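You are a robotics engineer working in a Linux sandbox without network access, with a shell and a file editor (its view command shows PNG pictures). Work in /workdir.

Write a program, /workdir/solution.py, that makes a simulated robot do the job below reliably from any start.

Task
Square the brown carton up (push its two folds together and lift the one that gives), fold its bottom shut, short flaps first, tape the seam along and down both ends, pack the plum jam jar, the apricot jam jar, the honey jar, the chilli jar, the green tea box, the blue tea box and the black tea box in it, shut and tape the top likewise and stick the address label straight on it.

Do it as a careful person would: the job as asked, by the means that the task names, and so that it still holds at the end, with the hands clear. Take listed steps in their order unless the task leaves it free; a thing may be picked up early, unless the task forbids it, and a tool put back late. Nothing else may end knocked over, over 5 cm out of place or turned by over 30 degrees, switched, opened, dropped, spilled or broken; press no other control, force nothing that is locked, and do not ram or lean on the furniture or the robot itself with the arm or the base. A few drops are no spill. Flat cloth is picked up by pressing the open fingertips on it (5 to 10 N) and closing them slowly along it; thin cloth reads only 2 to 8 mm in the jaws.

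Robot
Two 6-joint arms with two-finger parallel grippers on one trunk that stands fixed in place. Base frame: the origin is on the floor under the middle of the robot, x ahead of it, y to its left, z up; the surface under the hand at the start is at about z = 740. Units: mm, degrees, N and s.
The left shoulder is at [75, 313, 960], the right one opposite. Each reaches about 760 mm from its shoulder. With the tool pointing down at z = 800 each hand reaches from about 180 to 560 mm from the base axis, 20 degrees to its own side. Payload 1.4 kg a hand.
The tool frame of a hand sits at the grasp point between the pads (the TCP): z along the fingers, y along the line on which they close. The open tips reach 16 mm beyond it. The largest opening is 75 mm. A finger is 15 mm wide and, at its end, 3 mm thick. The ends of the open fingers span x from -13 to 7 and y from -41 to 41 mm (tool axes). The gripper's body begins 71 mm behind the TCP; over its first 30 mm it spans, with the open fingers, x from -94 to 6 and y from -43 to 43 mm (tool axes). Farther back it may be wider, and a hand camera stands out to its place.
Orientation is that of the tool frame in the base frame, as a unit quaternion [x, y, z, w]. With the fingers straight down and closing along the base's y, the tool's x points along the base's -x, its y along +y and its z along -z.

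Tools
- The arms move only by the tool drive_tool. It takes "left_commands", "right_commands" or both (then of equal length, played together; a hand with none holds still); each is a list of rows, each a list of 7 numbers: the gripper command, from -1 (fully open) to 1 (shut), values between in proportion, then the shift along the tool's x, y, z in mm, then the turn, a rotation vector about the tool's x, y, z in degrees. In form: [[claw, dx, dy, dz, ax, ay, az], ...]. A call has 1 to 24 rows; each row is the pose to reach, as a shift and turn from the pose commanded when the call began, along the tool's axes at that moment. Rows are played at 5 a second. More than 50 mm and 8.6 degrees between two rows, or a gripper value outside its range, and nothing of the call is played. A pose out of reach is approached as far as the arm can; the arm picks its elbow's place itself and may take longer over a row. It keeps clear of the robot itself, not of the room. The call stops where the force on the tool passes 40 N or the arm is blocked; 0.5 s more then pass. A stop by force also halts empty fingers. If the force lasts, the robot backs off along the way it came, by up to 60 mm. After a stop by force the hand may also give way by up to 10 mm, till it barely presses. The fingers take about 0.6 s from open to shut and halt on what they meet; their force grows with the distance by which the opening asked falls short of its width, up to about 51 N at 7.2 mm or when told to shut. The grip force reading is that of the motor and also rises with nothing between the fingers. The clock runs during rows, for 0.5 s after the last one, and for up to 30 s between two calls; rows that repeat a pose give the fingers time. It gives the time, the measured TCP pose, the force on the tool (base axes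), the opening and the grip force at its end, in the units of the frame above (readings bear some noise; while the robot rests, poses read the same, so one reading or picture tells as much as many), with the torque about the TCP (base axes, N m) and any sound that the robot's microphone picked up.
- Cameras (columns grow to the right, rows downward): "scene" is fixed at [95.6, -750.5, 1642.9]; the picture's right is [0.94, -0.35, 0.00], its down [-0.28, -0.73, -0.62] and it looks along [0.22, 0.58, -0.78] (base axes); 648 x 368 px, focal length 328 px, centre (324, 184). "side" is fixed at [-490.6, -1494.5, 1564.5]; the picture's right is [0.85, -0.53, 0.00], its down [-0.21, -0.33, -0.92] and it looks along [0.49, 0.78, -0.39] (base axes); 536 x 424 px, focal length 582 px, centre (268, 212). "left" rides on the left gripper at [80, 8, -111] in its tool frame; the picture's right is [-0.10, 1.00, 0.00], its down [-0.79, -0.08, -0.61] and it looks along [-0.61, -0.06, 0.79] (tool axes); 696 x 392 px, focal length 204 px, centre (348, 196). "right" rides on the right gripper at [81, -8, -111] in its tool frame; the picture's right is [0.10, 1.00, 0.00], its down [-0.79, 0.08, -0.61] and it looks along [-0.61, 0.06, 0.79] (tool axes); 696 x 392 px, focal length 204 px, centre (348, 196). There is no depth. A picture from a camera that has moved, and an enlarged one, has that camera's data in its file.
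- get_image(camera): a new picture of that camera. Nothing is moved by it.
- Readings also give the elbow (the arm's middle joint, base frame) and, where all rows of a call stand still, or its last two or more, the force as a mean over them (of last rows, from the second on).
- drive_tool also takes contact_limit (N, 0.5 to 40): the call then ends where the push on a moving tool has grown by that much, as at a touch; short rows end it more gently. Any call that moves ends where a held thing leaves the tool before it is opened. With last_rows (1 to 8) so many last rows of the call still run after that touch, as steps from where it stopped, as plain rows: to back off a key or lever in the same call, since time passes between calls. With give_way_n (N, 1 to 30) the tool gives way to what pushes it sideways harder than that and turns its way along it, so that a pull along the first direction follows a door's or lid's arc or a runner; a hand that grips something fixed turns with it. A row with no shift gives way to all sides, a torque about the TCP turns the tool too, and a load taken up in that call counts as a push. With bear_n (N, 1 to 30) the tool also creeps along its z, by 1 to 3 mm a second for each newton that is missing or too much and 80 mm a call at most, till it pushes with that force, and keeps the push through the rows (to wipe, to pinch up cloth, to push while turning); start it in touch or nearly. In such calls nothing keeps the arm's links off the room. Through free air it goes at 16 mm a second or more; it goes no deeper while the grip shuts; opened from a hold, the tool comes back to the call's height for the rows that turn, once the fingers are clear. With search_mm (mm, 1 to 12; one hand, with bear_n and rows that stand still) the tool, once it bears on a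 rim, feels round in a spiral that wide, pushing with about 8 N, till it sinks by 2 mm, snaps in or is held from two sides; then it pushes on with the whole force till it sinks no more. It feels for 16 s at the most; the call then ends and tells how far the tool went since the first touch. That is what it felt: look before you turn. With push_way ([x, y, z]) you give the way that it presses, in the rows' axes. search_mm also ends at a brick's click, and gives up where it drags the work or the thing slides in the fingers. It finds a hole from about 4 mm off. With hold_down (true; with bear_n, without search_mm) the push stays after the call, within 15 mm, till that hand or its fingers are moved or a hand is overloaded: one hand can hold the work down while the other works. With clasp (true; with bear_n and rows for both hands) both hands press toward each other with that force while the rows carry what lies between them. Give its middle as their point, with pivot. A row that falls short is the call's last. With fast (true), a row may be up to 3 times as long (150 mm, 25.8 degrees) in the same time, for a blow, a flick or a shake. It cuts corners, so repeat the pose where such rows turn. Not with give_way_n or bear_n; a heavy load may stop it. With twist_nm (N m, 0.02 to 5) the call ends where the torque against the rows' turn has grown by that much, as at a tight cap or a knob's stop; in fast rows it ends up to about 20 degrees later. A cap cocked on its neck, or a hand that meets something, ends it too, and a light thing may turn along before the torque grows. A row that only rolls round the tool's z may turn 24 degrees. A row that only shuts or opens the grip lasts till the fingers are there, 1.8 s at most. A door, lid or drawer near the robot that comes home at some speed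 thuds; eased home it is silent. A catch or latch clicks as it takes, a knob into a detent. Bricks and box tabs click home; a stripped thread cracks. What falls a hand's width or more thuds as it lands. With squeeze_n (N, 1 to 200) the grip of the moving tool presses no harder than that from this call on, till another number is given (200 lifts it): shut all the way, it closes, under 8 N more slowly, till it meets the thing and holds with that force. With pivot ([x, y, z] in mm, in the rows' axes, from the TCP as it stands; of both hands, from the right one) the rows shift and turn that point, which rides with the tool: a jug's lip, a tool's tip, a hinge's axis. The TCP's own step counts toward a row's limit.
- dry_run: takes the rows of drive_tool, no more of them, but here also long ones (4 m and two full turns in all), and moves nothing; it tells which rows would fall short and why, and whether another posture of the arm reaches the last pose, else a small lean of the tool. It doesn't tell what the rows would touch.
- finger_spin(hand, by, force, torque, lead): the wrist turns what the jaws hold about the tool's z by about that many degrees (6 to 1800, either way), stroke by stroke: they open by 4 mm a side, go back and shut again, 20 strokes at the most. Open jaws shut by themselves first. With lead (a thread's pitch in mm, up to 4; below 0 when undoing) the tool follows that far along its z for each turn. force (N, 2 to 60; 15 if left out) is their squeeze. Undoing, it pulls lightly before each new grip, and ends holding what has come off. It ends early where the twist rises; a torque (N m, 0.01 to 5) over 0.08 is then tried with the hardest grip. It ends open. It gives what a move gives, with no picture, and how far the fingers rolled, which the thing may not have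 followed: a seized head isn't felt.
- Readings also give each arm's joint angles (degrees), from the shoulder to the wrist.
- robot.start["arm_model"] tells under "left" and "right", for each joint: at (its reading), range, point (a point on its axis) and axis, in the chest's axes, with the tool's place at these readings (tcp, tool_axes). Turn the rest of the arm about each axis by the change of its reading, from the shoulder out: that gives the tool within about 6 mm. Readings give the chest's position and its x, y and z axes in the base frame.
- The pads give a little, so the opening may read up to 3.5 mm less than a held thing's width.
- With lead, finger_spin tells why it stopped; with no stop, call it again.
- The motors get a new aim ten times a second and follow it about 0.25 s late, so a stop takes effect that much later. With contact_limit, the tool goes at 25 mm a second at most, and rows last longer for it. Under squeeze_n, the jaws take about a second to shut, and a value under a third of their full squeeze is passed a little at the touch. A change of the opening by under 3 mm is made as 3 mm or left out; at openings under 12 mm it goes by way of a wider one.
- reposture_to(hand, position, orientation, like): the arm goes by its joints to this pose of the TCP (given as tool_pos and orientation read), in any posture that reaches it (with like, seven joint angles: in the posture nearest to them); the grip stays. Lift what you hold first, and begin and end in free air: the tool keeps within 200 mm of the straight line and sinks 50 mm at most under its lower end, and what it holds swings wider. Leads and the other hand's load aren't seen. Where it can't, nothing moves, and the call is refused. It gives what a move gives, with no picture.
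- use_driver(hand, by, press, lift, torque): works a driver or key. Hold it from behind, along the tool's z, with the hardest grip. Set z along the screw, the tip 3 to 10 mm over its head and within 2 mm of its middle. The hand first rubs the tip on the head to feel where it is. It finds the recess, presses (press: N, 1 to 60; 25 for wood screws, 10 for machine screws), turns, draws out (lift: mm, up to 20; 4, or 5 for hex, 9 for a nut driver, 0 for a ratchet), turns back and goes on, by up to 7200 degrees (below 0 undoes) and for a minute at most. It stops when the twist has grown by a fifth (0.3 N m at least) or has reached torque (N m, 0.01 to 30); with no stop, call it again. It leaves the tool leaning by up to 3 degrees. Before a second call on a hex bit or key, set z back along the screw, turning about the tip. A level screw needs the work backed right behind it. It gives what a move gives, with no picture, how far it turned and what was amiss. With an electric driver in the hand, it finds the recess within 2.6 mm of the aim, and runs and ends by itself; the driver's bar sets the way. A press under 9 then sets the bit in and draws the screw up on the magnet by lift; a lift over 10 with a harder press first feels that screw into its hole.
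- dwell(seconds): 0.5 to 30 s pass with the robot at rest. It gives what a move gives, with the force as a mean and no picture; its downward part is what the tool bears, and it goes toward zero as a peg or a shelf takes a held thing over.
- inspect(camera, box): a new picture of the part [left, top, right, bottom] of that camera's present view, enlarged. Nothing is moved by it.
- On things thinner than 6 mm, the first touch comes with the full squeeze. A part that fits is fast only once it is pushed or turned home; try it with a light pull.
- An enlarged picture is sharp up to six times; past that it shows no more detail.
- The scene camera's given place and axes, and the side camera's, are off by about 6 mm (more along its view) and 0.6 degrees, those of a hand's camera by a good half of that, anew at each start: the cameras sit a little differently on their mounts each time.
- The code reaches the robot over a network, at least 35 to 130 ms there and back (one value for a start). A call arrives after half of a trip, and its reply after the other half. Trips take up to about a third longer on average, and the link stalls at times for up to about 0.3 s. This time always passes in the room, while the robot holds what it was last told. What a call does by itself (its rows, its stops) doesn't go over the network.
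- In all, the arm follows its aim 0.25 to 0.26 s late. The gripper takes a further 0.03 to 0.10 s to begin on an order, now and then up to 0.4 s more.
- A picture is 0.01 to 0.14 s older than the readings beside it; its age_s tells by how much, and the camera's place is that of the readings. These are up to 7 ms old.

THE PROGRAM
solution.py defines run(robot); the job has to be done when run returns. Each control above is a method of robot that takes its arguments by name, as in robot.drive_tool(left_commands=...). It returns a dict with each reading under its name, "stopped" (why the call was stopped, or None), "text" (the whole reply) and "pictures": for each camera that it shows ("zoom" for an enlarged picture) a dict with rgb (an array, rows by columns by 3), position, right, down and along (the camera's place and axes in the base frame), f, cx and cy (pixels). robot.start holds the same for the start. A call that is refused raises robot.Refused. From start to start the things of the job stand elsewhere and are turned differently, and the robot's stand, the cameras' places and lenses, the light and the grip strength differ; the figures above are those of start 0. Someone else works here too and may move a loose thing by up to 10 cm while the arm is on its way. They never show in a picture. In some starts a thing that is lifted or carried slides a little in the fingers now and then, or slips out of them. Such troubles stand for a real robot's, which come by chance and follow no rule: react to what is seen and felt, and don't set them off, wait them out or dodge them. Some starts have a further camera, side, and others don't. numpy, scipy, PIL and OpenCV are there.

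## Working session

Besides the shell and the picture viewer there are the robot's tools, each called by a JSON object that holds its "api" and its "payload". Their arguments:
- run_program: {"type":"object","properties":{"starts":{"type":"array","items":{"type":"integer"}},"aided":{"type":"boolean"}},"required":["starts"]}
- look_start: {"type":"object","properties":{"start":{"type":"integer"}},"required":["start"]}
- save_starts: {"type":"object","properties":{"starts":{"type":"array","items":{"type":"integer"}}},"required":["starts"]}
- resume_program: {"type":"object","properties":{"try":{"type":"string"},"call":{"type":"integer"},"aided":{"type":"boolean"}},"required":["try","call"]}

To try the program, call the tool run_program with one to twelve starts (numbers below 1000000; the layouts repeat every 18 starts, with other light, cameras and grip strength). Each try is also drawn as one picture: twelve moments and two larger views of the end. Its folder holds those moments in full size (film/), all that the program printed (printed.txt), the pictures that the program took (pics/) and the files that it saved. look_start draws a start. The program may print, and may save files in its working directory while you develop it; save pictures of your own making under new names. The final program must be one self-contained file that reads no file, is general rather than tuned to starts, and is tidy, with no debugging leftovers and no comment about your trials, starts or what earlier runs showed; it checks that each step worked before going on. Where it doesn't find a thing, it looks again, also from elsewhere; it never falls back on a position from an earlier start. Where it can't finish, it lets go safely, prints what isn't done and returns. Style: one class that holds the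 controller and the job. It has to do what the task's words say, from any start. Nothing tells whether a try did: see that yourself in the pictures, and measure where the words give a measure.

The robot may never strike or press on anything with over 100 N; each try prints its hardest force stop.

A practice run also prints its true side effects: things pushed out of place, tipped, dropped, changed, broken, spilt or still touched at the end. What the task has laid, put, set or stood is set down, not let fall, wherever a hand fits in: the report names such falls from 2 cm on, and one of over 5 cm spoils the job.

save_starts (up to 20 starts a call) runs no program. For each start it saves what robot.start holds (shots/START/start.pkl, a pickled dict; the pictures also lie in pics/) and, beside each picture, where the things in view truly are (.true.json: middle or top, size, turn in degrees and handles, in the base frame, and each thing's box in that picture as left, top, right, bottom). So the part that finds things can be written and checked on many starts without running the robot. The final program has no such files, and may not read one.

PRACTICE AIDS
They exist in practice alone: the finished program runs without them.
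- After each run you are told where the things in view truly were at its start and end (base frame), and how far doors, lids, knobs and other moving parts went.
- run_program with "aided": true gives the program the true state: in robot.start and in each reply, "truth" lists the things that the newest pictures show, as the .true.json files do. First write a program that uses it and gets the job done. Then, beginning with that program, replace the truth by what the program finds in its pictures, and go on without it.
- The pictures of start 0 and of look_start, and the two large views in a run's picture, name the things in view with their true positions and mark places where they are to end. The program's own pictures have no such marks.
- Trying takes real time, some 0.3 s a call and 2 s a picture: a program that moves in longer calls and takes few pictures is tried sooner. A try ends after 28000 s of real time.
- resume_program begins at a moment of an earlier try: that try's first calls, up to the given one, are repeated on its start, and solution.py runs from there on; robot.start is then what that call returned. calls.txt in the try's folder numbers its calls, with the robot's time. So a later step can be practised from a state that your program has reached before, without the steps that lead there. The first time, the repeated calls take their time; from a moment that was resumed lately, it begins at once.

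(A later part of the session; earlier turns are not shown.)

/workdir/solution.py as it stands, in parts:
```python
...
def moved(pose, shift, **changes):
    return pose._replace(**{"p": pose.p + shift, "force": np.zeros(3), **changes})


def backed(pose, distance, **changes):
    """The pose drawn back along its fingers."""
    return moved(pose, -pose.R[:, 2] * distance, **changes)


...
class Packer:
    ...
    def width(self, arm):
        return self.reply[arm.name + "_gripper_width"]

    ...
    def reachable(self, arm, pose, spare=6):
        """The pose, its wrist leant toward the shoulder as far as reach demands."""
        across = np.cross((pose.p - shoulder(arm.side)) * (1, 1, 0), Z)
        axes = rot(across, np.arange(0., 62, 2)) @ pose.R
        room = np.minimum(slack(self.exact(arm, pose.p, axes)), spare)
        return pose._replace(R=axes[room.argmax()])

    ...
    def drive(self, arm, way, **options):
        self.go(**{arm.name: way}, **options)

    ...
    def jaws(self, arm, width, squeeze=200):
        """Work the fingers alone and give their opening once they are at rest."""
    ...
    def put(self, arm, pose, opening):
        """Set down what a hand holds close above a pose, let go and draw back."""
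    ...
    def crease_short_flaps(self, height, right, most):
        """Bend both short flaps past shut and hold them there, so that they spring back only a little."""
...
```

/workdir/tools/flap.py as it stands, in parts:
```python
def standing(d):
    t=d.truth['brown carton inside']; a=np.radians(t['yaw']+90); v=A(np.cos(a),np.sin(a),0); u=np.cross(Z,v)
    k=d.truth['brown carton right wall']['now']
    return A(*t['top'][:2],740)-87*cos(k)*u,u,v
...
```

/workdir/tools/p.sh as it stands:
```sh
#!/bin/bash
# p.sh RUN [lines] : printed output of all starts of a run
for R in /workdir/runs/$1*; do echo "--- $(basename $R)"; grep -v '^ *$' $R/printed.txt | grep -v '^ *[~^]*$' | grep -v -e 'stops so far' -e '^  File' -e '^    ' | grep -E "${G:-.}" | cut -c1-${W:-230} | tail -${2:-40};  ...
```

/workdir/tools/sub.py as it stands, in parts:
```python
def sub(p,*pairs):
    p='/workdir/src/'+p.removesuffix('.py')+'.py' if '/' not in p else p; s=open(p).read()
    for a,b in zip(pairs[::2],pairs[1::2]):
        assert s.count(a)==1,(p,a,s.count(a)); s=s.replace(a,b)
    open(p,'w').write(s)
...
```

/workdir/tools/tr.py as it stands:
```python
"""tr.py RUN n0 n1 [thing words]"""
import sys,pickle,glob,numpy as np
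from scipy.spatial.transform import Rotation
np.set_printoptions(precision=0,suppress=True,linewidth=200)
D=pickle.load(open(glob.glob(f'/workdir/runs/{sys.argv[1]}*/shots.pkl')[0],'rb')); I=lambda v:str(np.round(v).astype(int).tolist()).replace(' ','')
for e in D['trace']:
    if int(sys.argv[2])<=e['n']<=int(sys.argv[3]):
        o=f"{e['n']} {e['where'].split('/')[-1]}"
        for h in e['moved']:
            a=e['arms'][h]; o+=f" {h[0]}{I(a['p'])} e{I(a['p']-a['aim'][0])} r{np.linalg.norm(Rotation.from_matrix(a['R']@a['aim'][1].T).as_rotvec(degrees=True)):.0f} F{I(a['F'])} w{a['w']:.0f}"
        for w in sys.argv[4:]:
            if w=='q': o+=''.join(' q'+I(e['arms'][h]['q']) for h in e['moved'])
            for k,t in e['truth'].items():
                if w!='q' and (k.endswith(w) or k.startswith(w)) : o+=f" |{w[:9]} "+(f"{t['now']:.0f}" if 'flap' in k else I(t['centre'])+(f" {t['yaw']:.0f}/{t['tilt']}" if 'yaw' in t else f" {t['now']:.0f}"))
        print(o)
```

```bash
cd /workdir; python tools/tr.py 083_start107 600 645 q "red tape gun" | cut -c1-260; sed -n 1,75p src/h_tape.py
```

```text
600 move:989 l[338,52,968] e[-2,0,-1] r0 F[0,0,-1] w0 q[34,4,107,36,76,17]
602 move:989 l[292,320,1021] e[-3,0,1] r0 F[-1,0,-1] w0 q[-6,-7,101,73,89,-5]
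603 move:989 r[327,-192,970] e[-1,0,2] r0 F[-1,0,-2] w0 q[0,-5,120,44,51,6]
605 move:989 r[295,-322,1021] e[0,-2,1] r0 F[0,1,-1] w0 q[-5,-6,100,74,90,-5]
606 move:989 r[543,-335,844] e[2,0,3] r1 F[-3,0,0] w60 q[-2,48,66,55,109,66] |red tape  [594,-396,769] -69/0
608 take_gun:1876 r[542,-340,811] e[-3,-1,0] r0 F[0,0,0] w48 q[-3,51,68,50,108,64] |red tape  [594,-396,769] -69/0
609 settle:888 r[550,-340,814] e[6,-1,3] r1 F[-3,0,0] w48 q[-3,51,67,49,108,64] |red tape  [594,-396,769] -69/0
610 take:1315 r[552,-356,764] e[1,0,2] r0 F[-3,1,0] w48 q[-5,57,68,43,108,62] |red tape  [594,-396,769] -69/0
611 jaws:895 r[553,-356,764] e[2,0,2] r0 F[-3,2,1] w22 q[-5,57,68,43,108,62] |red tape  [598,-394,770] -68/1
612 jaws:895 r[553,-356,764] e[2,0,2] r0 F[-3,1,1] w22 q[-5,57,68,43,108,62] |red tape  [598,-394,769] -68/1
613 take:1322 r[554,-356,800] e[3,0,-2] r0 F[1,0,-5] w28 q[-5,55,64,49,108,62] |red tape  [597,-394,786] -68/15
614 move:989 r[405,-336,815] e[17,-7,8] r4 F[2,0,-3] w21 q[-6,17,126,12,88,-7] |red tape  [458,-323,780] 0/7
615 put:1332 r[408,-335,798] e[20,-5,16] r4 F[-1,-2,6] w21 q[-6,20,127,7,87,-8] |red tape  [462,-320,770] 2/1
616 settle:888 r[407,-335,798] e[19,-5,16] r4 F[-2,-3,11] w21 q[-6,20,127,7,87,-8] |red tape  [462,-320,770] 2/1
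617 put:1334 r[425,-332,795] e[37,-3,36] r8 F[-6,-1,18] w21 q[-6,21,127,1,86,-8] |red tape  [480,-315,769] 3/0
618 recover:2105 l[293,322,1023] e[-2,2,3] r0 F[0,0,-1] w0 q[-6,-7,100,74,89,-5] |red tape  [480,-315,769] 3/0
619 recover:2116 r[399,-330,814] e[19,-1,6] r4 F[2,1,-5] w21 q[-6,16,127,11,86,-9] |red tape  [449,-312,781] 4/5
620 resume:832 |red tape  [449,-312,781] 4/5
621 move:989 r[560,-361,825] e[9,-5,18] r4 F[-4,1,-1] w21 q[-4,52,65,49,111,62] |red tape  [603,-393,791] -68/9
622 put:1332 r[560,-362,800] e[9,-6,18] r4 F[0,0,-1] w21 q[-4,54,67,45,111,62] |red tape  [604,-397,771] -69/1
623 settle:888 r[560,-361,796] e[9,-5,14] r3 F[-2,0,6] w21 q[-5,54,67,45,109,62] |red tape  [604,-397,769] -69/0
624 put:1334 r[560,-362,796] e[9,-6,37] r3 F[-1,1,8] w21 q[-5,54,67,45,110,62] |red tape  [604,-397,769] -69/0
625 recover:2105 l[293,322,1024] e[-2,2,4] r1 F[0,0,0] w0 q[-6,-7,100,74,89,-5] |red tape  [604,-397,769] -69/0
626 recover:2116 r[550,-351,803] e[3,-3,-4] r2 F[0,-2,-5] w21 q[-4,53,67,49,110,64] |red tape  [591,-387,771] -69/2
627 resume:832 |red tape  [590,-387,771] -69/3
628 move:989 r[552,-358,809] e[1,-2,2] r1 F[-4,0,-3] w21 q[-5,53,65,50,109,62] |red tape  [593,-392,777] -69/4
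629 put:1332 r[558,-362,800] e[7,-6,18] r3 F[-1,1,0] w21 q[-5,54,66,46,109,62] |red tape  [601,-397,771] -69/1
630 settle:888 r[559,-361,796] e[8,-6,14] r3 F[-3,0,4] w21 q[-5,54,66,45,109,62] |red tape  [602,-397,769] -69/0
631 put:1334 r[560,-363,795] e[9,-7,36] r3 F[-2,1,9] w21 q[-5,54,66,45,109,61] |red tape  [603,-397,769] -68/0
632 recover:2105 l[294,322,1025] e[-1,2,5] r1 F[0,-1,-1] w0 q[-6,-7,100,74,89,-5] |red tape  [603,-397,769] -68/0
633 recover:2116 r[551,-352,803] e[4,-4,-4] r1 F[0,-1,-5] w21 q[-4,53,66,49,110,63] |red tape  [592,-389,771] -69/2
634 resume:832 |red tape  [591,-388,771] -69/2
635 move:989 r[552,-358,809] e[2,-2,2] r1 F[-4,1,-4] w21 q[-5,53,65,50,109,62] |red tape  [593,-392,777] -69/4
636 put:1332 r[558,-362,800] e[7,-6,18] r3 F[0,0,-1] w21 q[-5,54,66,46,110,62] |red tape  [601,-397,771] -69/1
637 settle:888 r[558,-361,796] e[8,-5,14] r3 F[-2,1,6] w21 q[-5,54,67,45,109,62] |red tape  [602,-397,769] -69/0
638 put:1334 r[560,-362,796] e[9,-6,37] r3 F[-2,1,8] w21 q[-5,54,66,45,109,62] |red tape  [603,-397,769] -68/0
639 recover:2105 l[294,322,1025] e[-1,2,5] r1 F[0,0,-1] w0 q[-6,-8,100,74,89,-5] |red tape  [603,-397,769] -68/0
640 recover:2116 r[551,-352,804] e[4,-4,-4] r1 F[3,0,-4] w21 q[-4,53,66,49,110,64] |red tape  [592,-388,771] -69/2
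641 resume:832 |red tape  [592,-388,771] -69/2
642 move:989 r[550,-357,807] e[-1,-1,0] r1 F[-4,1,-4] w21 q[-5,53,65,50,109,62] |red tape  [591,-391,775] -69/4
643 put:1332 r[557,-361,798] e[6,-5,16] r2 F[-1,0,0] w21 q[-5,54,67,46,109,62] |red tape  [600,-396,770] -69/1
644 settle:888 r[559,-360,796] e[8,-5,14] r3 F[-4,1,4] w21 q[-5,54,67,45,109,62] |red tape  [603,-396,769] -69/0
645 put:1334 r[560,-361,796] e[9,-5,37] r3 F[0,2,10] w21 q[-5,54,67,45,109,62] |red tape  [603,-396,769] -68/0
    # ------------------------------------------------------------ the tape gun

    def gun_room(self, places, grip):
        """The right hand's room at the gun's handle, for each place of the gun."""
        poses = [placed(grip, x, GUN_HEIGHT) for x in places]
        blocks = self.surroundings() + self.things(self.gun)
        return np.minimum(self.room(self.right, poses, blocks, 49),
                          self.room(self.right, [moved(pose, 45 * Z) for pose in poses], blocks, 49))

    def parking(self):
        """A place out of the way where the hand can take the gun by either grip."""
        places = vec(*product(range(200, 560, 20), range(-640, -200, 20), [*range(-140, -30, 10), *range(30, 141, 10)]))
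        balls = gun_balls(places)
        blocks = self.surroundings() + self.things(self.gun) + self.reserved()
        free = np.min([gap(balls, block).min(1) for block in blocks], 0)
        keep = self.on_table(balls[:, 4:], 15).all(1) & (free > 12)
        places, balls, free = places[keep], balls[keep], free[keep]
        room = np.min([free, self.gun_room(places, MOVING_GRIP), self.gun_room(places, TAPING_GRIP)], 0)
        cost = 6 * ~self.on_table(balls, 0).all(1) + .01 * abs(places - self.gun.x) @ (1, 1, 2)
        best = np.argsort(cost - np.minimum(room, 28))[:200]
        room = np.minimum(room[best], self.apart(balls[best], self.swept(self.right)[None]).min(1))
        if room.max(initial=0) < 4:
            raise RuntimeError("there is no place for the tape gun")
        return places[best[(np.minimum(room, 28) - cost[best]).argmax()]]

    def take_gun(self, grip):
        arm, gun = self.right, self.gun
        was = gun.x
        hover = self.reachable(arm, backed(placed(grip, was, GUN_HEIGHT), 85, grip=60))
        self.move(arm, hover, hold=2)
        self.find_gun([self.photo(arm)])
        if length(gun.x[:2] - was[:2]) > 25:
            raise RuntimeError("the tape gun is not where it was")
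        self.stay(arm, hover)
        pose = placed(grip, gun.x, GUN_HEIGHT)
        self.drive(arm, backed(pose, 52, grip=49), step=20, settle=1)
        self.take(arm, gun, pose, 23, 200, lambda: self.note_grip(grip))

    def lay_gun(self, x):
        arm, gun = self.right, self.gun
        self.move(arm, moved(placed(gun.grip, x, GUN_HEIGHT), 45 * Z), step=20)
        self.put(arm, placed(gun.grip, x, GUN_HEIGHT), 28)
        gun.x = x

    def move_gun(self, x):
        """Lay the gun at a place, by a grip that the hand can reach at both ends."""
        grip = max((MOVING_GRIP, TAPING_GRIP), key=lambda grip: self.gun_room([self.gun.x, x], grip).min())
        self.take_gun(grip)
        self.lay_gun(x)
        self.find_gun([self.photo(self.right)])

    def return_gun(self):
        gun = self.gun
        for _ in range(3):
            if length(gun.x[:2] - gun.home[:2]) < 15 and abs(wrap(gun.x[2] - gun.home[2])) < 6:
                return
            self.move_gun(gun.home)
        raise RuntimeError("the tape gun doesn't stay in its place")

    def park_gun(self):
        """Lay the gun where it is out of the way and can be taken for taping, unless it lies so."""
        for _ in range(3):
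            balls = gun_balls(self.gun.x[None])
            room = min(self.gun_room([self.gun.x], TAPING_GRIP)[0],
                       self.apart(balls, self.swept(self.right)[None]).min(),
                       *[gap(balls, block).min() for block in self.reserved()])
            if room > 0:
                return
            self.move_gun(self.parking())

    def check_grip(self):
        """Measure how the gun lies in the fingers, from the outline of its roll."""
        arm, gun = self.right, self.gun
        view = self.photo(arm)
        hand = self.true_pose(arm, view.q)
```

```bash
cd /workdir; sed -n 1,110p src/f_goods.py
```

```text
    # ------------------------------------------------------------ where the work is done

    def spot(self, name):
        """Where the carton stands for each part of the job, within both hands' reach and on the table."""
        near = self.table.near
        if name == "packing":
            ahead = max(390, near + 115) - 60
            aside = np.sqrt(430 ** 2 - ahead ** 2)
            return vec(60 + ahead, 300 - aside, heading(vec(aside, ahead)))
        return {"folding": vec(max(415, near + 120), -55, 10), "taping": vec(max(425, near + 120), -65, 54),
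                "turning": vec(max(435, near + 130), -50, 0), "closing": vec(max(428, near + 115), -60, 54)}[name]

    def reserved(self):
        """The room that the carton still needs on the table."""
        blocks = [block_at(self.spot("packing"), (0, 0, 50), (105, 140, 50))]
        if self.carton.stance is not UPRIGHT:
            blocks.append(block_at(self.spot("turning"), (10, -15, 50), (195, 165, 50)))
        if self.carton.stance is None:
            blocks.append(block_at(self.carton.x, (10, -37, 50), (175, 135, 50)))
        return blocks

    def low_passes(self, arm):
        """Poses close over the table that an arm still has to go through with the carton."""
        flat, poses = self.carton.x, []
        if self.carton.stance is None:
            if arm is self.left:
                poses += [brace(214, 0), brace(145, 12, 0, 35), brace(80, 8, 0, 60, -15)]
            else:
                poses += [lifter(-215, 3), lifting(30, 0), lifting(60, 0), lifter(-155, 160), lifter(-245, 190)]
            poses = [placed(pose, fold_site(flat)) for pose in poses]
            start = shifted(flat, -30, -37) if flat[0] > 410 else self.spot("folding") + (10, 0, -10)
            poses += [placed(clasping(arm.side, half, 32), start, 90) for half in (122, 150)]
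        if self.carton.stance is not UPRIGHT:
            turning = self.spot("turning") - (20, 0, 0)
            poses += [placed(clasping(arm.side, half, 45), turning, 100) for half in (87, 115)]
        return poses

    def swept(self, arm):
        """The balls of an arm in all its low passes."""
        q = [self.solve(arm, pose) for pose in self.low_passes(arm)]
        return np.hstack(self.outline(arm, vec(*q), SHUT)).reshape(-1, 4) if q else vec((0, 0, 0, 0))

    def leeway(self, blocks, arm):
        """How far each block is from the carton's reserved room and an arm's low passes."""
        zones, balls = self.reserved(), self.swept(arm)
        return vec(*[min(gap(balls, block).min() - 4,
                         *[gap(np.c_[corners(block), np.zeros(8)], zone).min() for zone in zones]) for block in blocks])

    # ------------------------------------------------------------ taking and putting

    def take(self, arm, thing, pose, width, squeeze, note_load):
        """Shut the fingers on a thing at a pose and lift it off the table."""
        self.drive(arm, pose, step=15, settle=1)
        if length(self.pose(arm).p - pose.p) > 16:
            raise RuntimeError(f"the {arm.name} fingers don't get round {thing.name}")
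        if not -6.5 < self.jaws(arm, SHUT, squeeze) - width < 9:
            raise RuntimeError(f"the {arm.name} hand has missed {thing.name}")
        arm.held, arm.source, arm.girth = thing, pose, min(self.width(arm), width)
        note_load()
        self.drive(arm, self.reachable(arm, moved(pose, 40 * Z, grip=SHUT)), step=15)
        self.check_hold(arm)

    def check_hold(self, arm):
        if self.width(arm) < arm.girth - 6:
            raise RuntimeError(f"{arm.held.name} has left the {arm.name} hand")

    def put(self, arm, pose, opening):
        """Set down what a hand holds close above a pose, let go and draw back."""
        pose = pose._replace(grip=SHUT)
        self.drive(arm, self.reachable(arm, moved(pose, 20 * Z)), step=20, settle=1)
        self.check_hold(arm)
        self.drive(arm, moved(pose, -3 * Z), step=7, hold=1)
        if self.pose(arm).p[2] > pose.p[2] + 22:
            raise RuntimeError(f"{arm.held.name} doesn't go down into its place")
        self.carry(arm)
        self.drive(arm, pose, hold=1)
        arm.held = None
        self.jaws(arm, min(arm.girth + opening, OPEN))
        self.drive(arm, self.reachable(arm, moved(pose, 45 * Z, grip=None)), step=15, hold=1)

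    def grip_room(self, good, poses):
        """The left hand's room at each pose. A nearly straight elbow counts as little room: it follows badly."""
        elbow = self.exact(self.left, vec(*[pose.p for pose in poses]), vec(*[pose.R for pose in poses]))[:, 2]
        room = self.room(self.left, poses, self.surroundings() + self.things(good), 69)
        return np.minimum(room, .45 * (elbow - LOW[2]))

    def graded(self, good, grips):
        """(room, grip) for the given ways to take a good, the roomiest first."""
        poses = [placed(grip.before, good.x, good.floor) for grip in grips]
        lifted = [self.reachable(self.left, moved(pose, 45 * Z)) for pose in poses]
        above = self.room(self.left, lifted, self.surroundings() + self.things(good), 69)
        return sorted(zip(np.minimum(self.grip_room(good, poses), above), grips), key=lambda entry: -entry[0])

    def handiest(self, goods):
        return max(goods, key=lambda good: self.graded(good, shifting_grips(good.size)[::3])[0][0])

    def take_good(self, good, hand):
        arm, was = self.left, good.x
        hover = self.reachable(arm, moved(placed(hand, was, good.floor), 50 * Z, grip=70))
        self.move(arm, hover, hold=2)
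        views = [self.photo(arm)]
        if views[0].p[2] < TABLE + good.size[2] + 35:    # a level view hardly tells the distance
            views += self.views_of(vec(*was[:2], TABLE + 30), [arm], 1, 280, (50, 85))
        self.check_good(good, views)
        if length(good.x[:2] - was[:2]) > 22:
            raise RuntimeError("a good is not where it was")
        self.stay(arm, hover)
        pose = placed(hand, good.x, good.floor)
        self.drive(arm, self.reachable(arm, moved(pose, 30 * Z)), step=20, settle=1)
        balls = np.c_[(corners(good_block(good), -14) - pose.p) @ pose.R, np.full(8, 16)]
```

```bash
cd /workdir; sed -n 1,215p src/c_motion.py
```

```text
class Packer:
    """The controller of both arms, their cameras, and the job."""

    def __init__(self, robot):
        self.robot = robot
        self.reply = robot.start
        self.random = np.random.default_rng(0)
        self.left, self.right = self.new_arm("left", -1), self.new_arm("right", 1)
        self.arms = (self.left, self.right)
        self.patience = 14      # how many more times a step may be tried again
        self.leans = cycle(((32, 1), (38, -4), (30, -3), (42, 1)))    # of the hands, for each try at opening the carton
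        self.ripped = False     # whether tape has been heard to run off its roll
        self.caught = False     # whether the short flaps didn't give when they were last pushed
        self.surveyed = False
        self.table = None
        self.carton = None
        self.gun = None
        self.label = None
        self.goods = []
        self.site = None        # the place and height that work() counts poses from

    # ------------------------------------------------------------ arm control

    def new_arm(self, name, side):
        """errors: offsets of the joints (6), of the base (3) and of the camera's mount (3 + 3)."""
        arm = SimpleNamespace(name=name, side=side, errors=np.zeros(15), way=np.zeros(6), trim=np.zeros(6),
                              casts=[], held=None)
        self.carry(arm)
        (p, R), picture = self.reading(arm)[:2], self.robot.start["pictures"][name]
        arm.camera = Pose(R.T @ (picture["position"] - p), R.T @ camera_axes(picture))
        arm.command = self.reading(arm)._replace(grip=min(self.width(arm), OPEN))
        arm.aim = self.pose(arm)._replace(grip=arm.command.grip)
        return arm

    @staticmethod
    def carry(arm, balls=np.zeros((0, 4)), weight=0.0, centre=np.zeros(3), point=vec(0, 0, 16)):
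        """Tell an arm what it holds: its outline, its weight and where that acts, and its working point."""
        arm.cargo, arm.weight, arm.centre, arm.point = balls, weight, centre, point

    def other(self, arm):
        return self.right if arm is self.left else self.left

    def width(self, arm):
        return self.reply[arm.name + "_gripper_width"]

    def reading(self, arm):
        return Pose(vec(*self.reply[arm.name + "_tool_pos"]),
                    Rotation.from_quat(self.reply[arm.name + "_orientation"]).as_matrix())

    def joints(self, arm):
        return inverse(arm.side, *self.reading(arm)[:2])

    @staticmethod
    def true_pose(arm, q):
        p, R, _ = forward(arm.side, q + arm.errors[:6] + SAG * gravity(q))
        return Pose(p + arm.errors[6:9], R)

    def pose(self, arm):
        return self.true_pose(arm, self.joints(arm) + PLAY * arm.way)

    @staticmethod
    def exact(arm, p, R):
        """The joint readings for true poses, whether within the limits or not."""
        q = inverse(arm.side, p - arm.errors[6:9], R) - arm.errors[:6]
        return q - SAG * gravity(q)

    def solve(self, arm, pose):
        """The joint readings that come nearest to a true pose."""
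        q = self.exact(arm, pose.p, pose.R)
        if slack(q) > 2:
            return q

        def miss(x):
            got = self.true_pose(arm, x)
            return np.r_[got.p - pose.p, 1.5 * rotvec(got.R @ pose.R.T)]

        return least_squares(miss, np.clip(q, LOW + 2.1, HIGH - 2.1), bounds=(LOW + 2, HIGH - 2), xtol=1e-4).x

    def reachable(self, arm, pose, spare=6):
        """The pose, its wrist leant toward the shoulder as far as reach demands."""
        across = np.cross((pose.p - shoulder(arm.side)) * (1, 1, 0), Z)
        axes = rot(across, np.arange(0., 62, 2)) @ pose.R
        room = np.minimum(slack(self.exact(arm, pose.p, axes)), spare)
        return pose._replace(R=axes[room.argmax()])

    @staticmethod
    def order(arm, q, force):
        """The pose to command so that the soft joints come to q and the tool exerts a force."""
        q = (q + arm.way * (FRICTION - PLAY) + DROOP * gravity(q) + arm.trim
             + yielding(arm.side, q, force, arm.point) + yielding(arm.side, q, Z * arm.weight, arm.centre))
        return Pose(*forward(arm.side, np.clip(q, LOW + (.5, .5, -4, .5, .5, .5), HIGH - (.5, .5, -4, .5, .5, .5)))[:2])

    def call(self, control, **arguments):
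        try:
            reply = getattr(self.robot, control)(**arguments)
        except self.robot.Refused as refusal:
            raise RuntimeError(f"{control} was refused: {refusal}")
        if "left_tool_pos" in reply:
            self.reply = reply
            self.ripped |= any(line.startswith("heard") and "rip" in line for line in reply["text"].splitlines())
        return reply

    def send(self, orders, **options):
        """Play (arm, commanded poses) pairs together. Raises if a call ends before its last row.

        A loaded arm gets a pause at the end of each call, to catch up. On the way it is also lifted a little then,
        so that its joints' friction bears some of the load.
        """
        rows = [[] for _ in orders]
        for k in range(len(orders[0][1])):
            spans = [(poses[k - 1] if k else arm.command, poses[k]) for arm, poses in orders]
            parts = int(max(max(length(b.p - a.p) / 49, length(rotvec(a.R.T @ b.R)) / 8.4) for a, b in spans)) + 1
            for row, (a, b) in zip(rows, spans):
                row += [between(a, b, (i + 1) / parts) for i in range(parts)]
        pause = 3 if len(rows[0]) > 24 and any(arm.weight for arm, _ in orders) else 0
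        for first in range(0, len(rows[0]), 24 - pause):
            for (arm, _), row in zip(orders, rows):
                (p, R), part = arm.command[:2], row[first:first + 24 - pause]
                lift = 22 * Z * (part[-1] is not row[-1])
                part += [moved(part[-1], lift * share) for share in (1, 1, 0)[:pause]]
                options[arm.name + "_commands"] = [
                    np.r_[1 - 2 * to.grip / OPEN, R.T @ (to.p - p), rotvec(R.T @ to.R)].tolist() for to in part]
                arm.command = part[-1]
            reply = self.call("drive_tool", **options)
            short = [line for line in reply["text"].splitlines() if "out of reach" in line or "would meet" in line]
            if reply["stopped"] or short:
                if len(orders) == 1:
                    self.resume(self.other(orders[0][0]))
                for arm, _ in orders:
                    arm.command = self.reading(arm)._replace(grip=arm.command.grip)
                    arm.aim = self.pose(arm)._replace(grip=arm.command.grip)
                raise RuntimeError(reply["stopped"] or short[0])

    def resume(self, arm):
        """Make the commanded pose known again. A stop resets it for both arms."""
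        arm.command = self.reading(arm)._replace(grip=arm.command.grip)
        self.call("reposture_to", hand=arm.name, position=list(self.reply[arm.name + "_tool_pos"]),
                  orientation=list(self.reply[arm.name + "_orientation"]),
                  like=list(self.reply[arm.name + "_joint angles"]))

    def go(self, left=None, right=None, step=30, turn=6, hold=0, settle=0):
        """Move either hand or both along straight lines through true poses."""
        paths = [(arm, [arm.aim] + ([way] if isinstance(way, Pose) else list(way)))
                 for arm, way in zip(self.arms, (left, right)) if way is not None]
        stations = [[] for _ in paths]
        for k in range(1, len(paths[0][1])):
            for _, way in paths:
                if way[k].grip is None:
                    way[k] = way[k]._replace(grip=way[k - 1].grip)
            spans = [way[k - 1:k + 1] for _, way in paths]
            parts = int(max(max(length(b.p - a.p) / step, length(rotvec(a.R.T @ b.R)) / turn,
                                length(b.force - a.force) / 2) for a, b in spans) - 1e-6) + 1
            for row, (a, b) in zip(stations, spans):
                row += [between(a, b, (i + 1) / parts) for i in range(parts)]
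        orders = []
        for (arm, way), row in zip(paths, stations):
            arm.trim, last, poses = np.zeros(6), self.solve(arm, arm.aim), []
            for pose in row:
                q = self.solve(arm, pose)
                moves = abs(q - last) > .08
                arm.way, last = np.where(moves, np.sign(q - last), arm.way), np.where(moves, q, last)
                poses.append(self.order(arm, q, pose.force)._replace(grip=pose.grip))
            arm.aim = way[-1]
            orders.append((arm, poses + poses[-1:] * hold))
        self.send(orders)
        for _ in range(settle):
            self.settle(*[arm for arm, _ in paths])

    def work(self, left=None, right=None, **options):
        """As go, with poses in the frame of the present site."""
        self.go(*[way and [placed(pose, *self.site) for pose in ([way] if isinstance(way, Pose) else way)]
                  for way in (left, right)], **options)

    def drive(self, arm, way, **options):
        self.go(**{arm.name: way}, **options)

    def check_arrival(self, arms, lag, trouble):
        if any(length(self.pose(arm).p - arm.aim.p) > lag for arm in arms):
            raise RuntimeError(trouble)

    def settle(self, *arms):
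        """Take out what the joints' friction has left of the way to the aim."""
        orders = []
        for arm in arms:
            q = self.solve(arm, arm.aim)
            now, goal = self.pose(arm), self.true_pose(arm, q)
            if length(now.p - goal.p) > 2.5 or length(rotvec(now.R.T @ goal.R)) > 1:
                error = q - self.joints(arm) - PLAY * arm.way
                moves = abs(error) > (.15, .25, .25, .3, .3, .5)
                arm.way, arm.trim = np.where(moves, np.sign(error), arm.way), arm.trim + .8 * error * moves
                orders.append((arm, [self.order(arm, q, arm.aim.force)._replace(grip=arm.aim.grip)] * 2))
        if orders:
            self.send(orders)

    def jaws(self, arm, width, squeeze=200):
        """Work the fingers alone and give their opening once they are at rest."""
        arm.aim = arm.aim._replace(grip=width)
        for _ in range(4):
            before = self.width(arm)
            self.send([(arm, [arm.command._replace(grip=width)])], squeeze_n=squeeze)
            if abs(self.width(arm) - before) < 1 or abs(self.width(arm) - width) < 1:
                break
        return self.width(arm)

    def wait(self, seconds):
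        self.call("dwell", seconds=seconds)

    # ------------------------------------------------------------ keeping clear

    def outline(self, arm, q, width):
        """The arm at N sets of joint readings, as convex groups of balls, each (N, count, 4)."""
        p, R, chain = forward(arm.side, q + arm.errors[:6])
        p = p + arm.errors[6:9]
        top, elbow, bend, wrist, centre = (point + arm.errors[6:9] for point in chain)
        hand = hand_balls(arm.side, width) + ([arm.cargo] if len(arm.cargo) else [])
```

```bash
cd /workdir; grep -n -E "HALF_LONG|HALF_WIDE|FLAP" src/b_shapes.py src/a_geometry.py | head
```

```text
src/b_shapes.py:36:HALF_LONG, HALF_WIDE, HALF_HIGH = 121.7, 86.8, 50.5
src/b_shapes.py:42:    walls = ((HALF_LONG * Y, across, HALF_WIDE, 47), (-HALF_LONG * Y, across, HALF_WIDE, 47),
src/b_shapes.py:43:             (-HALF_WIDE * across, Y, HALF_LONG, HALF_HIGH), (HALF_WIDE * across, Y, HALF_LONG, HALF_HIGH))
src/b_shapes.py:68:FLAP_STAGES = (0, 0, 0, 0), (70, 70, 0, 0), (80, 80, 45, 0), (88, 88, 50, 50), (90, 90, 90, 90)
```

```bash
cd /workdir; for s in 101:185:215 91:222:250 96:240:270; do IFS=: read a b c <<< "$s"; echo == $a; python tools/tr.py 083_start$a $b $c "front bottom flap" "left bottom flap" "right bottom flap" "carton right wall" | grep -v -E "move:989|resume" | sed 's/ bott*//g; s/carton ri//' | cut -c1-230; done
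```

```text
== 101
189 hold_short_flaps:1729 l[398,34,971] e[-2,0,-3] r1 F[0,1,0] w50 r[427,-75,990] e[-2,-1,-7] r1 F[3,1,1] w74 |front -0 |left 74 |right 69
190 hold_short_flaps:1730 l[397,25,918] e[-5,6,-12] r2 F[0,-1,3] w50 |front -0 |left 112 |right 69
191 settle:888 r[432,-75,996] e[2,-1,-1] r1 F[1,0,-1] w74 |front -0 |left 113 |right 69
192 hold_short_flaps:1732 r[421,-60,933] e[-4,-9,-5] r2 F[0,0,2] w74 |front -0 |left 112 |right 95
193 hold_short_flaps:1736 l[393,85,1006] e[3,-1,-1] r1 F[-1,-1,-1] w50 r[421,-58,934] e[-5,-6,-8] r2 F[-1,-1,0] w74 |front -0 |left 74 |right 95 | [439,-171,876] 90
194 pinch_flap:1744 l[301,86,1008] e[-2,1,-1] r1 F[2,-1,1] w60 |front -0 |left 74 |right 95 | [439,-171,876] 90
195 pinch_flap:1745 l[309,30,986] e[-3,1,-5] r1 F[-2,2,0] w60 |front -0 |left 74 |right 95 | [439,-171,876] 90
196 jaws:895 l[312,29,988] e[-1,0,-3] r1 F[-1,2,-1] w3 |front 0 |left 74 |right 95 | [439,-171,876] 90
197 jaws:895 l[312,29,988] e[-1,0,-3] r1 F[-3,1,1] w3 |front 0 |left 74 |right 95 | [439,-171,876] 90
198 pinch_flap:1748 l[377,34,997] e[22,-2,22] r14 F[-5,3,9] w3 |front 19 |left 75 |right 95 | [466,-168,884] 92
199 jaws:895 l[363,37,975] e[9,1,0] r2 F[0,0,3] w26 |front 9 |left 74 |right 91 | [446,-169,876] 92
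200 recover:2116 l[357,61,1006] e[2,0,1] r1 F[-2,-2,-1] w25 |front 4 |left 74 |right 92 | [437,-158,876] 89
203 recover:2116 r[418,-53,987] e[1,0,-3] r1 F[2,0,-2] w74 |front 4 |left 74 |right 69 | [437,-158,876] 89
215 crease_short_flaps:1717 l[474,211,997] e[-3,-1,0] r2 F[0,1,1] w70 r[450,-124,1003] e[0,0,-1] r0 F[0,0,0] w70 |front 5 |left 74 |right 69 | [459,-81,876] 89
== 91
224 hold_short_flaps:1729 l[396,36,970] e[-5,2,-4] r2 F[0,1,1] w50 r[427,-76,990] e[-5,-2,-8] r2 F[3,1,0] w75 |front 1 |left 73 |right 70
225 hold_short_flaps:1730 l[400,23,919] e[-3,4,-12] r2 F[1,0,2] w50 |front 1 |left 112 |right 70
226 settle:888 r[435,-77,995] e[3,-3,-2] r1 F[0,0,-1] w75 |front 1 |left 112 |right 70
227 hold_short_flaps:1732 r[426,-60,933] e[-2,-9,-6] r2 F[1,-1,2] w75 |front 1 |left 111 |right 97
228 hold_short_flaps:1736 l[395,84,1007] e[4,-1,0] r1 F[-1,0,-1] w50 r[425,-57,934] e[-3,-6,-7] r2 F[-1,-2,0] w75 |front 1 |left 77 |right 96 | [431,-175,876] 91
229 pinch_flap:1744 l[300,84,1005] e[-3,1,-4] r1 F[1,0,0] w60 |front 1 |left 77 |right 96 | [431,-175,876] 91
230 settle:888 l[305,81,1013] e[2,-2,5] r1 F[1,0,2] w60 |front 1 |left 77 |right 96 | [431,-175,876] 91
231 pinch_flap:1745 l[311,26,986] e[-3,0,-5] r1 F[-1,0,0] w60 |front 1 |left 77 |right 96 | [431,-175,876] 91
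232 jaws:895 l[315,26,989] e[1,-1,-2] r0 F[-1,1,0] w3 |front 0 |left 76 |right 96 | [431,-174,876] 90
233 jaws:895 l[315,26,989] e[1,-1,-2] r0 F[-2,2,0] w3 |front 0 |left 76 |right 96 | [431,-174,877] 90
234 pinch_flap:1748 l[374,33,995] e[18,-2,20] r12 F[-5,4,9] w3 |front 22 |left 77 |right 97 | [451,-172,883] 92
235 jaws:895 l[365,34,975] e[9,0,0] r2 F[0,0,2] w26 |front 11 |left 73 |right 93 | [438,-176,876] 92
236 recover:2116 l[359,59,1005] e[3,0,0] r0 F[0,0,-2] w24 |front 6 |left 72 |right 94 | [427,-164,876] 90
238 recover:2116 r[422,-53,988] e[2,1,-2] r0 F[0,0,-1] w75 |front 6 |left 72 |right 70
250 crease_short_flaps:1717 l[461,255,993] e[-4,0,-4] r2 F[-1,0,0] w70 r[454,-82,1001] e[-1,0,-2] r0 F[0,0,1] w70 |front 7 |left 72 |right 70 | [447,-41,876] 90
== 96
244 hold_short_flaps:1729 l[395,31,970] e[-6,1,-4] r2 F[1,0,0] w50 r[426,-78,987] e[-6,-1,-10] r3 F[3,2,0] w75 |front 0 |left 76 |right 70
245 hold_short_flaps:1730 l[398,21,918] e[-5,5,-13] r3 F[1,0,3] w50 |front 0 |left 115 |right 70
246 settle:888 r[436,-76,997] e[3,1,0] r1 F[1,0,-1] w75 |front 0 |left 115 |right 70
247 hold_short_flaps:1732 r[424,-64,933] e[-3,-10,-6] r3 F[0,0,2] w75 |front 0 |left 114 |right 96
248 hold_short_flaps:1736 l[394,81,1008] e[3,-2,1] r1 F[0,-1,-2] w50 r[423,-62,933] e[-5,-7,-8] r3 F[-1,-1,1] w75 |front 0 |left 76 |right 97 | [441,-170,876] 90
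249 pinch_flap:1744 l[299,82,1004] e[-4,2,-5] r1 F[2,1,1] w60 |front 0 |left 76 |right 97 | [441,-170,876] 90
250 settle:888 l[303,79,1013] e[1,-2,4] r1 F[1,1,0] w60 |front 0 |left 76 |right 97 | [441,-170,876] 90
251 pinch_flap:1745 l[312,23,990] e[-2,0,-1] r1 F[-1,1,0] w60 |front 0 |left 76 |right 97 | [441,-170,876] 90
252 jaws:895 l[312,23,991] e[-1,-1,0] r0 F[-2,1,0] w3 |front 0 |left 76 |right 96 | [443,-169,876] 91
253 jaws:895 l[312,23,991] e[-1,-1,0] r0 F[-3,1,0] w2 |front 0 |left 76 |right 96 | [443,-169,876] 91
254 pinch_flap:1748 l[372,29,995] e[16,-2,20] r13 F[-6,4,10] w4 |front 22 |left 77 |right 97 | [468,-167,882] 92
255 jaws:895 l[366,30,978] e[10,-2,3] r4 F[0,-1,3] w25 |front 9 |left 76 |right 93 | [452,-174,876] 91
256 recover:2116 l[359,57,1005] e[3,1,0] r1 F[0,-1,-1] w24 |front 6 |left 76 |right 94 | [443,-160,876] 89
258 recover:2116 r[420,-56,989] e[1,0,-1] r0 F[0,-1,-2] w75 |front 6 |left 76 |right 70 | [443,-160,876] 89
270 crease_short_flaps:1717 l[459,133,1004] e[-1,0,6] r1 F[0,0,1] w70 r[436,-203,1002] e[0,0,-1] r0 F[0,-1,-1] w70 |front 6 |left 76 |right 70 | [442,-156,876] 89
```

```bash
cd /workdir; cp -r src /tmp/src_083; cat tools/m.py; cat src/mk.sh; python - <<'E'
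import sys; sys.path.insert(0,'tools')
from sub import sub
sub('f_goods','''    def put(self, arm, pose, opening):
        """Set down what a hand holds close above a pose, let go and draw back."""''','''    def put(self, arm, pose, opening, early=22):
        """Set down what a hand holds close above a pose, let go and draw back. It may touch down that much early."""''')
sub('f_goods','pose.p[2] + 22:','pose.p[2] + early:')
sub('j_job','self.put(arm, arm.source, 22)','self.put(arm, arm.source, 22, 60)')
sub('j_job','''            if not arm.held and self.width(arm) < 20:
                self.jaws(arm, 25)
            with suppress(RuntimeError):
                self.drive(arm, self.reachable(arm, moved(backed(arm.aim, 25), 25 * Z)), step=15, hold=1)
''','''            back = 60 if 1 < self.width(arm) < 8 else 25    # off a flap that is between the fingers
            if not arm.held and self.width(arm) < 20:
                self.jaws(arm, 25)
            with suppress(RuntimeError):
                self.drive(arm, self.reachable(arm, moved(backed(arm.aim, back), 25 * Z)), step=15, hold=1)
''')
sub('g_carton','''            self.crease_short_flaps(187, right_flap, 112)
            carton.x[4:6] = 70''','''            self.crease_short_flaps(187, right_flap, 126)
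            carton.x[4:6] = 82''')
E
src/mk.sh tools/m.py 083_start101 s3; echo 'LAST=4' >> solution.py
```

```text
def main(d):
    first=getattr(d,'k',0); steps=[('survey',)]+list(d.steps())
    for k,(name,*step) in enumerate(steps):
        if k<first: continue
        if k>globals().get('LAST',99): break
        d.tag=name; d.attempt(*step) if step else d.survey(); d.k=k+1; d.mark(f's{k+1}'); d.report(name)
#!/bin/bash
# mk.sh final | mk.sh MAINFILE [run state]
cd /workdir; cat src/[a-k]_*.py > solution.py
if [ "$1" = final ]; then cat src/z_run.py >> solution.py; exit; fi
cat src/dev.py >> solution.py
if [ -n "$2" ]; then f=$(ls runs/$2*/state_$3.txt); echo "STATE='$(cut -d' ' -f2 $f)'" >> solution.py; echo "resume $(dirname $f) call $(cut -d' ' -f1 $f)"; fi
cat $1 >> solution.py
resume runs/083_start101 call 151
```

```bash
cd /workdir; sed -i 's/^LAST=4/LAST=3/' solution.py
```

```text
(no output)
```

{"api": "resume_program", "payload": {"try": "083_start101", "call": 151, "aided": true}}

```text
start 101: the program ran to its end; ended at 648 s after 125 calls; force stops 0; side effects: none; picture: runs/084_start101/film.png
truly, at the start (base frame, mm): brown carton middle [363.0, 70.0, 742.0], turned -90.0 degrees; plum jam jar middle [265.0, 231.0, 771.0], turned 84.0 degrees; brown carton inside top [318.0, 70.0, 828.0], turned -90.0 degrees; apricot jam jar middle [247.0, 410.0, 771.0], turned -60.0 degrees; honey jar middle [244.0, 335.0, 771.0], turned 79.0 degrees; chilli jar middle [457.0, 430.0, 771.0], turned -53.0 degrees; green tea box middle [403.0, 331.0, 774.0], turned 124.0 degrees; blue tea box middle [482.0, 348.0, 774.0], turned 44.0 degrees; black tea box middle [575.0, 246.0, 774.0], turned 152.0 degrees; address label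 middle [413.0, -455.0, 815.0], turned -90.0 degrees; brown carton front bottom flap middle [269.0, 70.0, 742.0], turned to 0.0 degrees (shut 90.0, open 0.0); brown carton left bottom flap middle [273.0, 105.0, 749.0], turned to 0.0 degrees (shut 90.0, open 0.0); brown carton left wall middle [363.0, 105.0, 749.0], turned to 2.0 degrees (shut 90.0, open 0.0); brown carton back bottom flap middle [269.0, -100.0, 752.0], turned to 0.0 degrees (shut 90.0, open 0.0); brown carton back wall middle [363.0, -100.0, 752.0], turned to 178.0 degrees (shut 90.0, open 0.0); brown carton right bottom flap middle [273.0, -135.0, 745.0], turned to -0.0 degrees (shut 90.0, open 0.0)
truly, at the end (base frame, mm): brown carton middle [380.0, -127.0, 876.0], turned -35.0 degrees; plum jam jar middle [265.0, 231.0, 771.0], turned 84.0 degrees; brown carton inside top [429.0, -56.0, 921.0], turned -35.0 degrees; apricot jam jar middle [247.0, 410.0, 771.0], turned -60.0 degrees; honey jar middle [244.0, 335.0, 771.0], turned 79.0 degrees; chilli jar middle [457.0, 430.0, 771.0], turned -53.0 degrees; green tea box middle [403.0, 331.0, 774.0], turned 124.0 degrees; blue tea box middle [482.0, 348.0, 774.0], turned 44.0 degrees; black tea box middle [575.0, 246.0, 774.0], turned 152.0 degrees; address label middle [413.0, -455.0, 815.0], turned -90.0 degrees; brown carton front bottom flap middle [404.0, -92.0, 927.0], turned to 90.2 degrees (shut 90.0, open 0.0); label feeder middle [439.0, -455.0, 777.0], turned -90.0 degrees; brown carton right bottom flap middle [496.0, -101.0, 923.0], turned to 90.0 degrees (shut 90.0, open 0.0); brown carton front top flap middle [381.0, -126.0, 783.0], turned to 2.1 degrees (shut 90.0, open 0.0); brown carton left bottom flap middle [366.0, -13.0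, 923.0], turned to 90.0 degrees (shut 90.0, open 0.0); brown carton right wall middle [531.0, -127.0, 876.0], turned to 88.5 degrees (shut 90.0, open 0.0)
truly, parts that move: brown carton front bottom flap turns from 90 (shut) to 0 (open) degrees: 0 at the start, 0 to 90.3 on the way, 90.2 at the end; brown carton left bottom flap turns from 90 (shut) to 0 (open) degrees: 0 at the start, -0.4 to 135 on the way, 90 at the end; brown carton left wall turns from 90 (shut) to 0 (open) degrees: 2 at the start, 2 to 135 on the way, 88.5 at the end; brown carton back bottom flap turns from 90 (shut) to 0 (open) degrees: 0 at the start, 0 to 90.3 on the way, 90.2 at the end; brown carton back wall turns from 90 (shut) to 0 (open) degrees: 178 at the start, 45 to 178 on the way, 91.5 at the end; brown carton right bottom flap turns from 90 (shut) to 0 (open) degrees: -0 at the start, -0.6 to 127.4 on the way, 90 at the end; brown carton right wall turns from 90 (shut) to 0 (open) degrees: 2 at the start, 2 to 135 on the way, 88.5 at the end; brown carton back top flap turns from 90 (shut) to 0 (open) degrees: 0 at the start, 0 to 0 on the way, 0 at the end
```

```bash
cd /workdir; G='!!|Trying|Error' tools/p.sh 084 10; python tools/tr.py 084_start101 0 62 "front bottom flap" "left bottom flap" "right bottom flap" "carton right wall" | grep -v -E "move:9|resume" | sed 's/ bott*//g; s/carton ri//' | cut -c1-200
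```

```text
--- 084_start101
```

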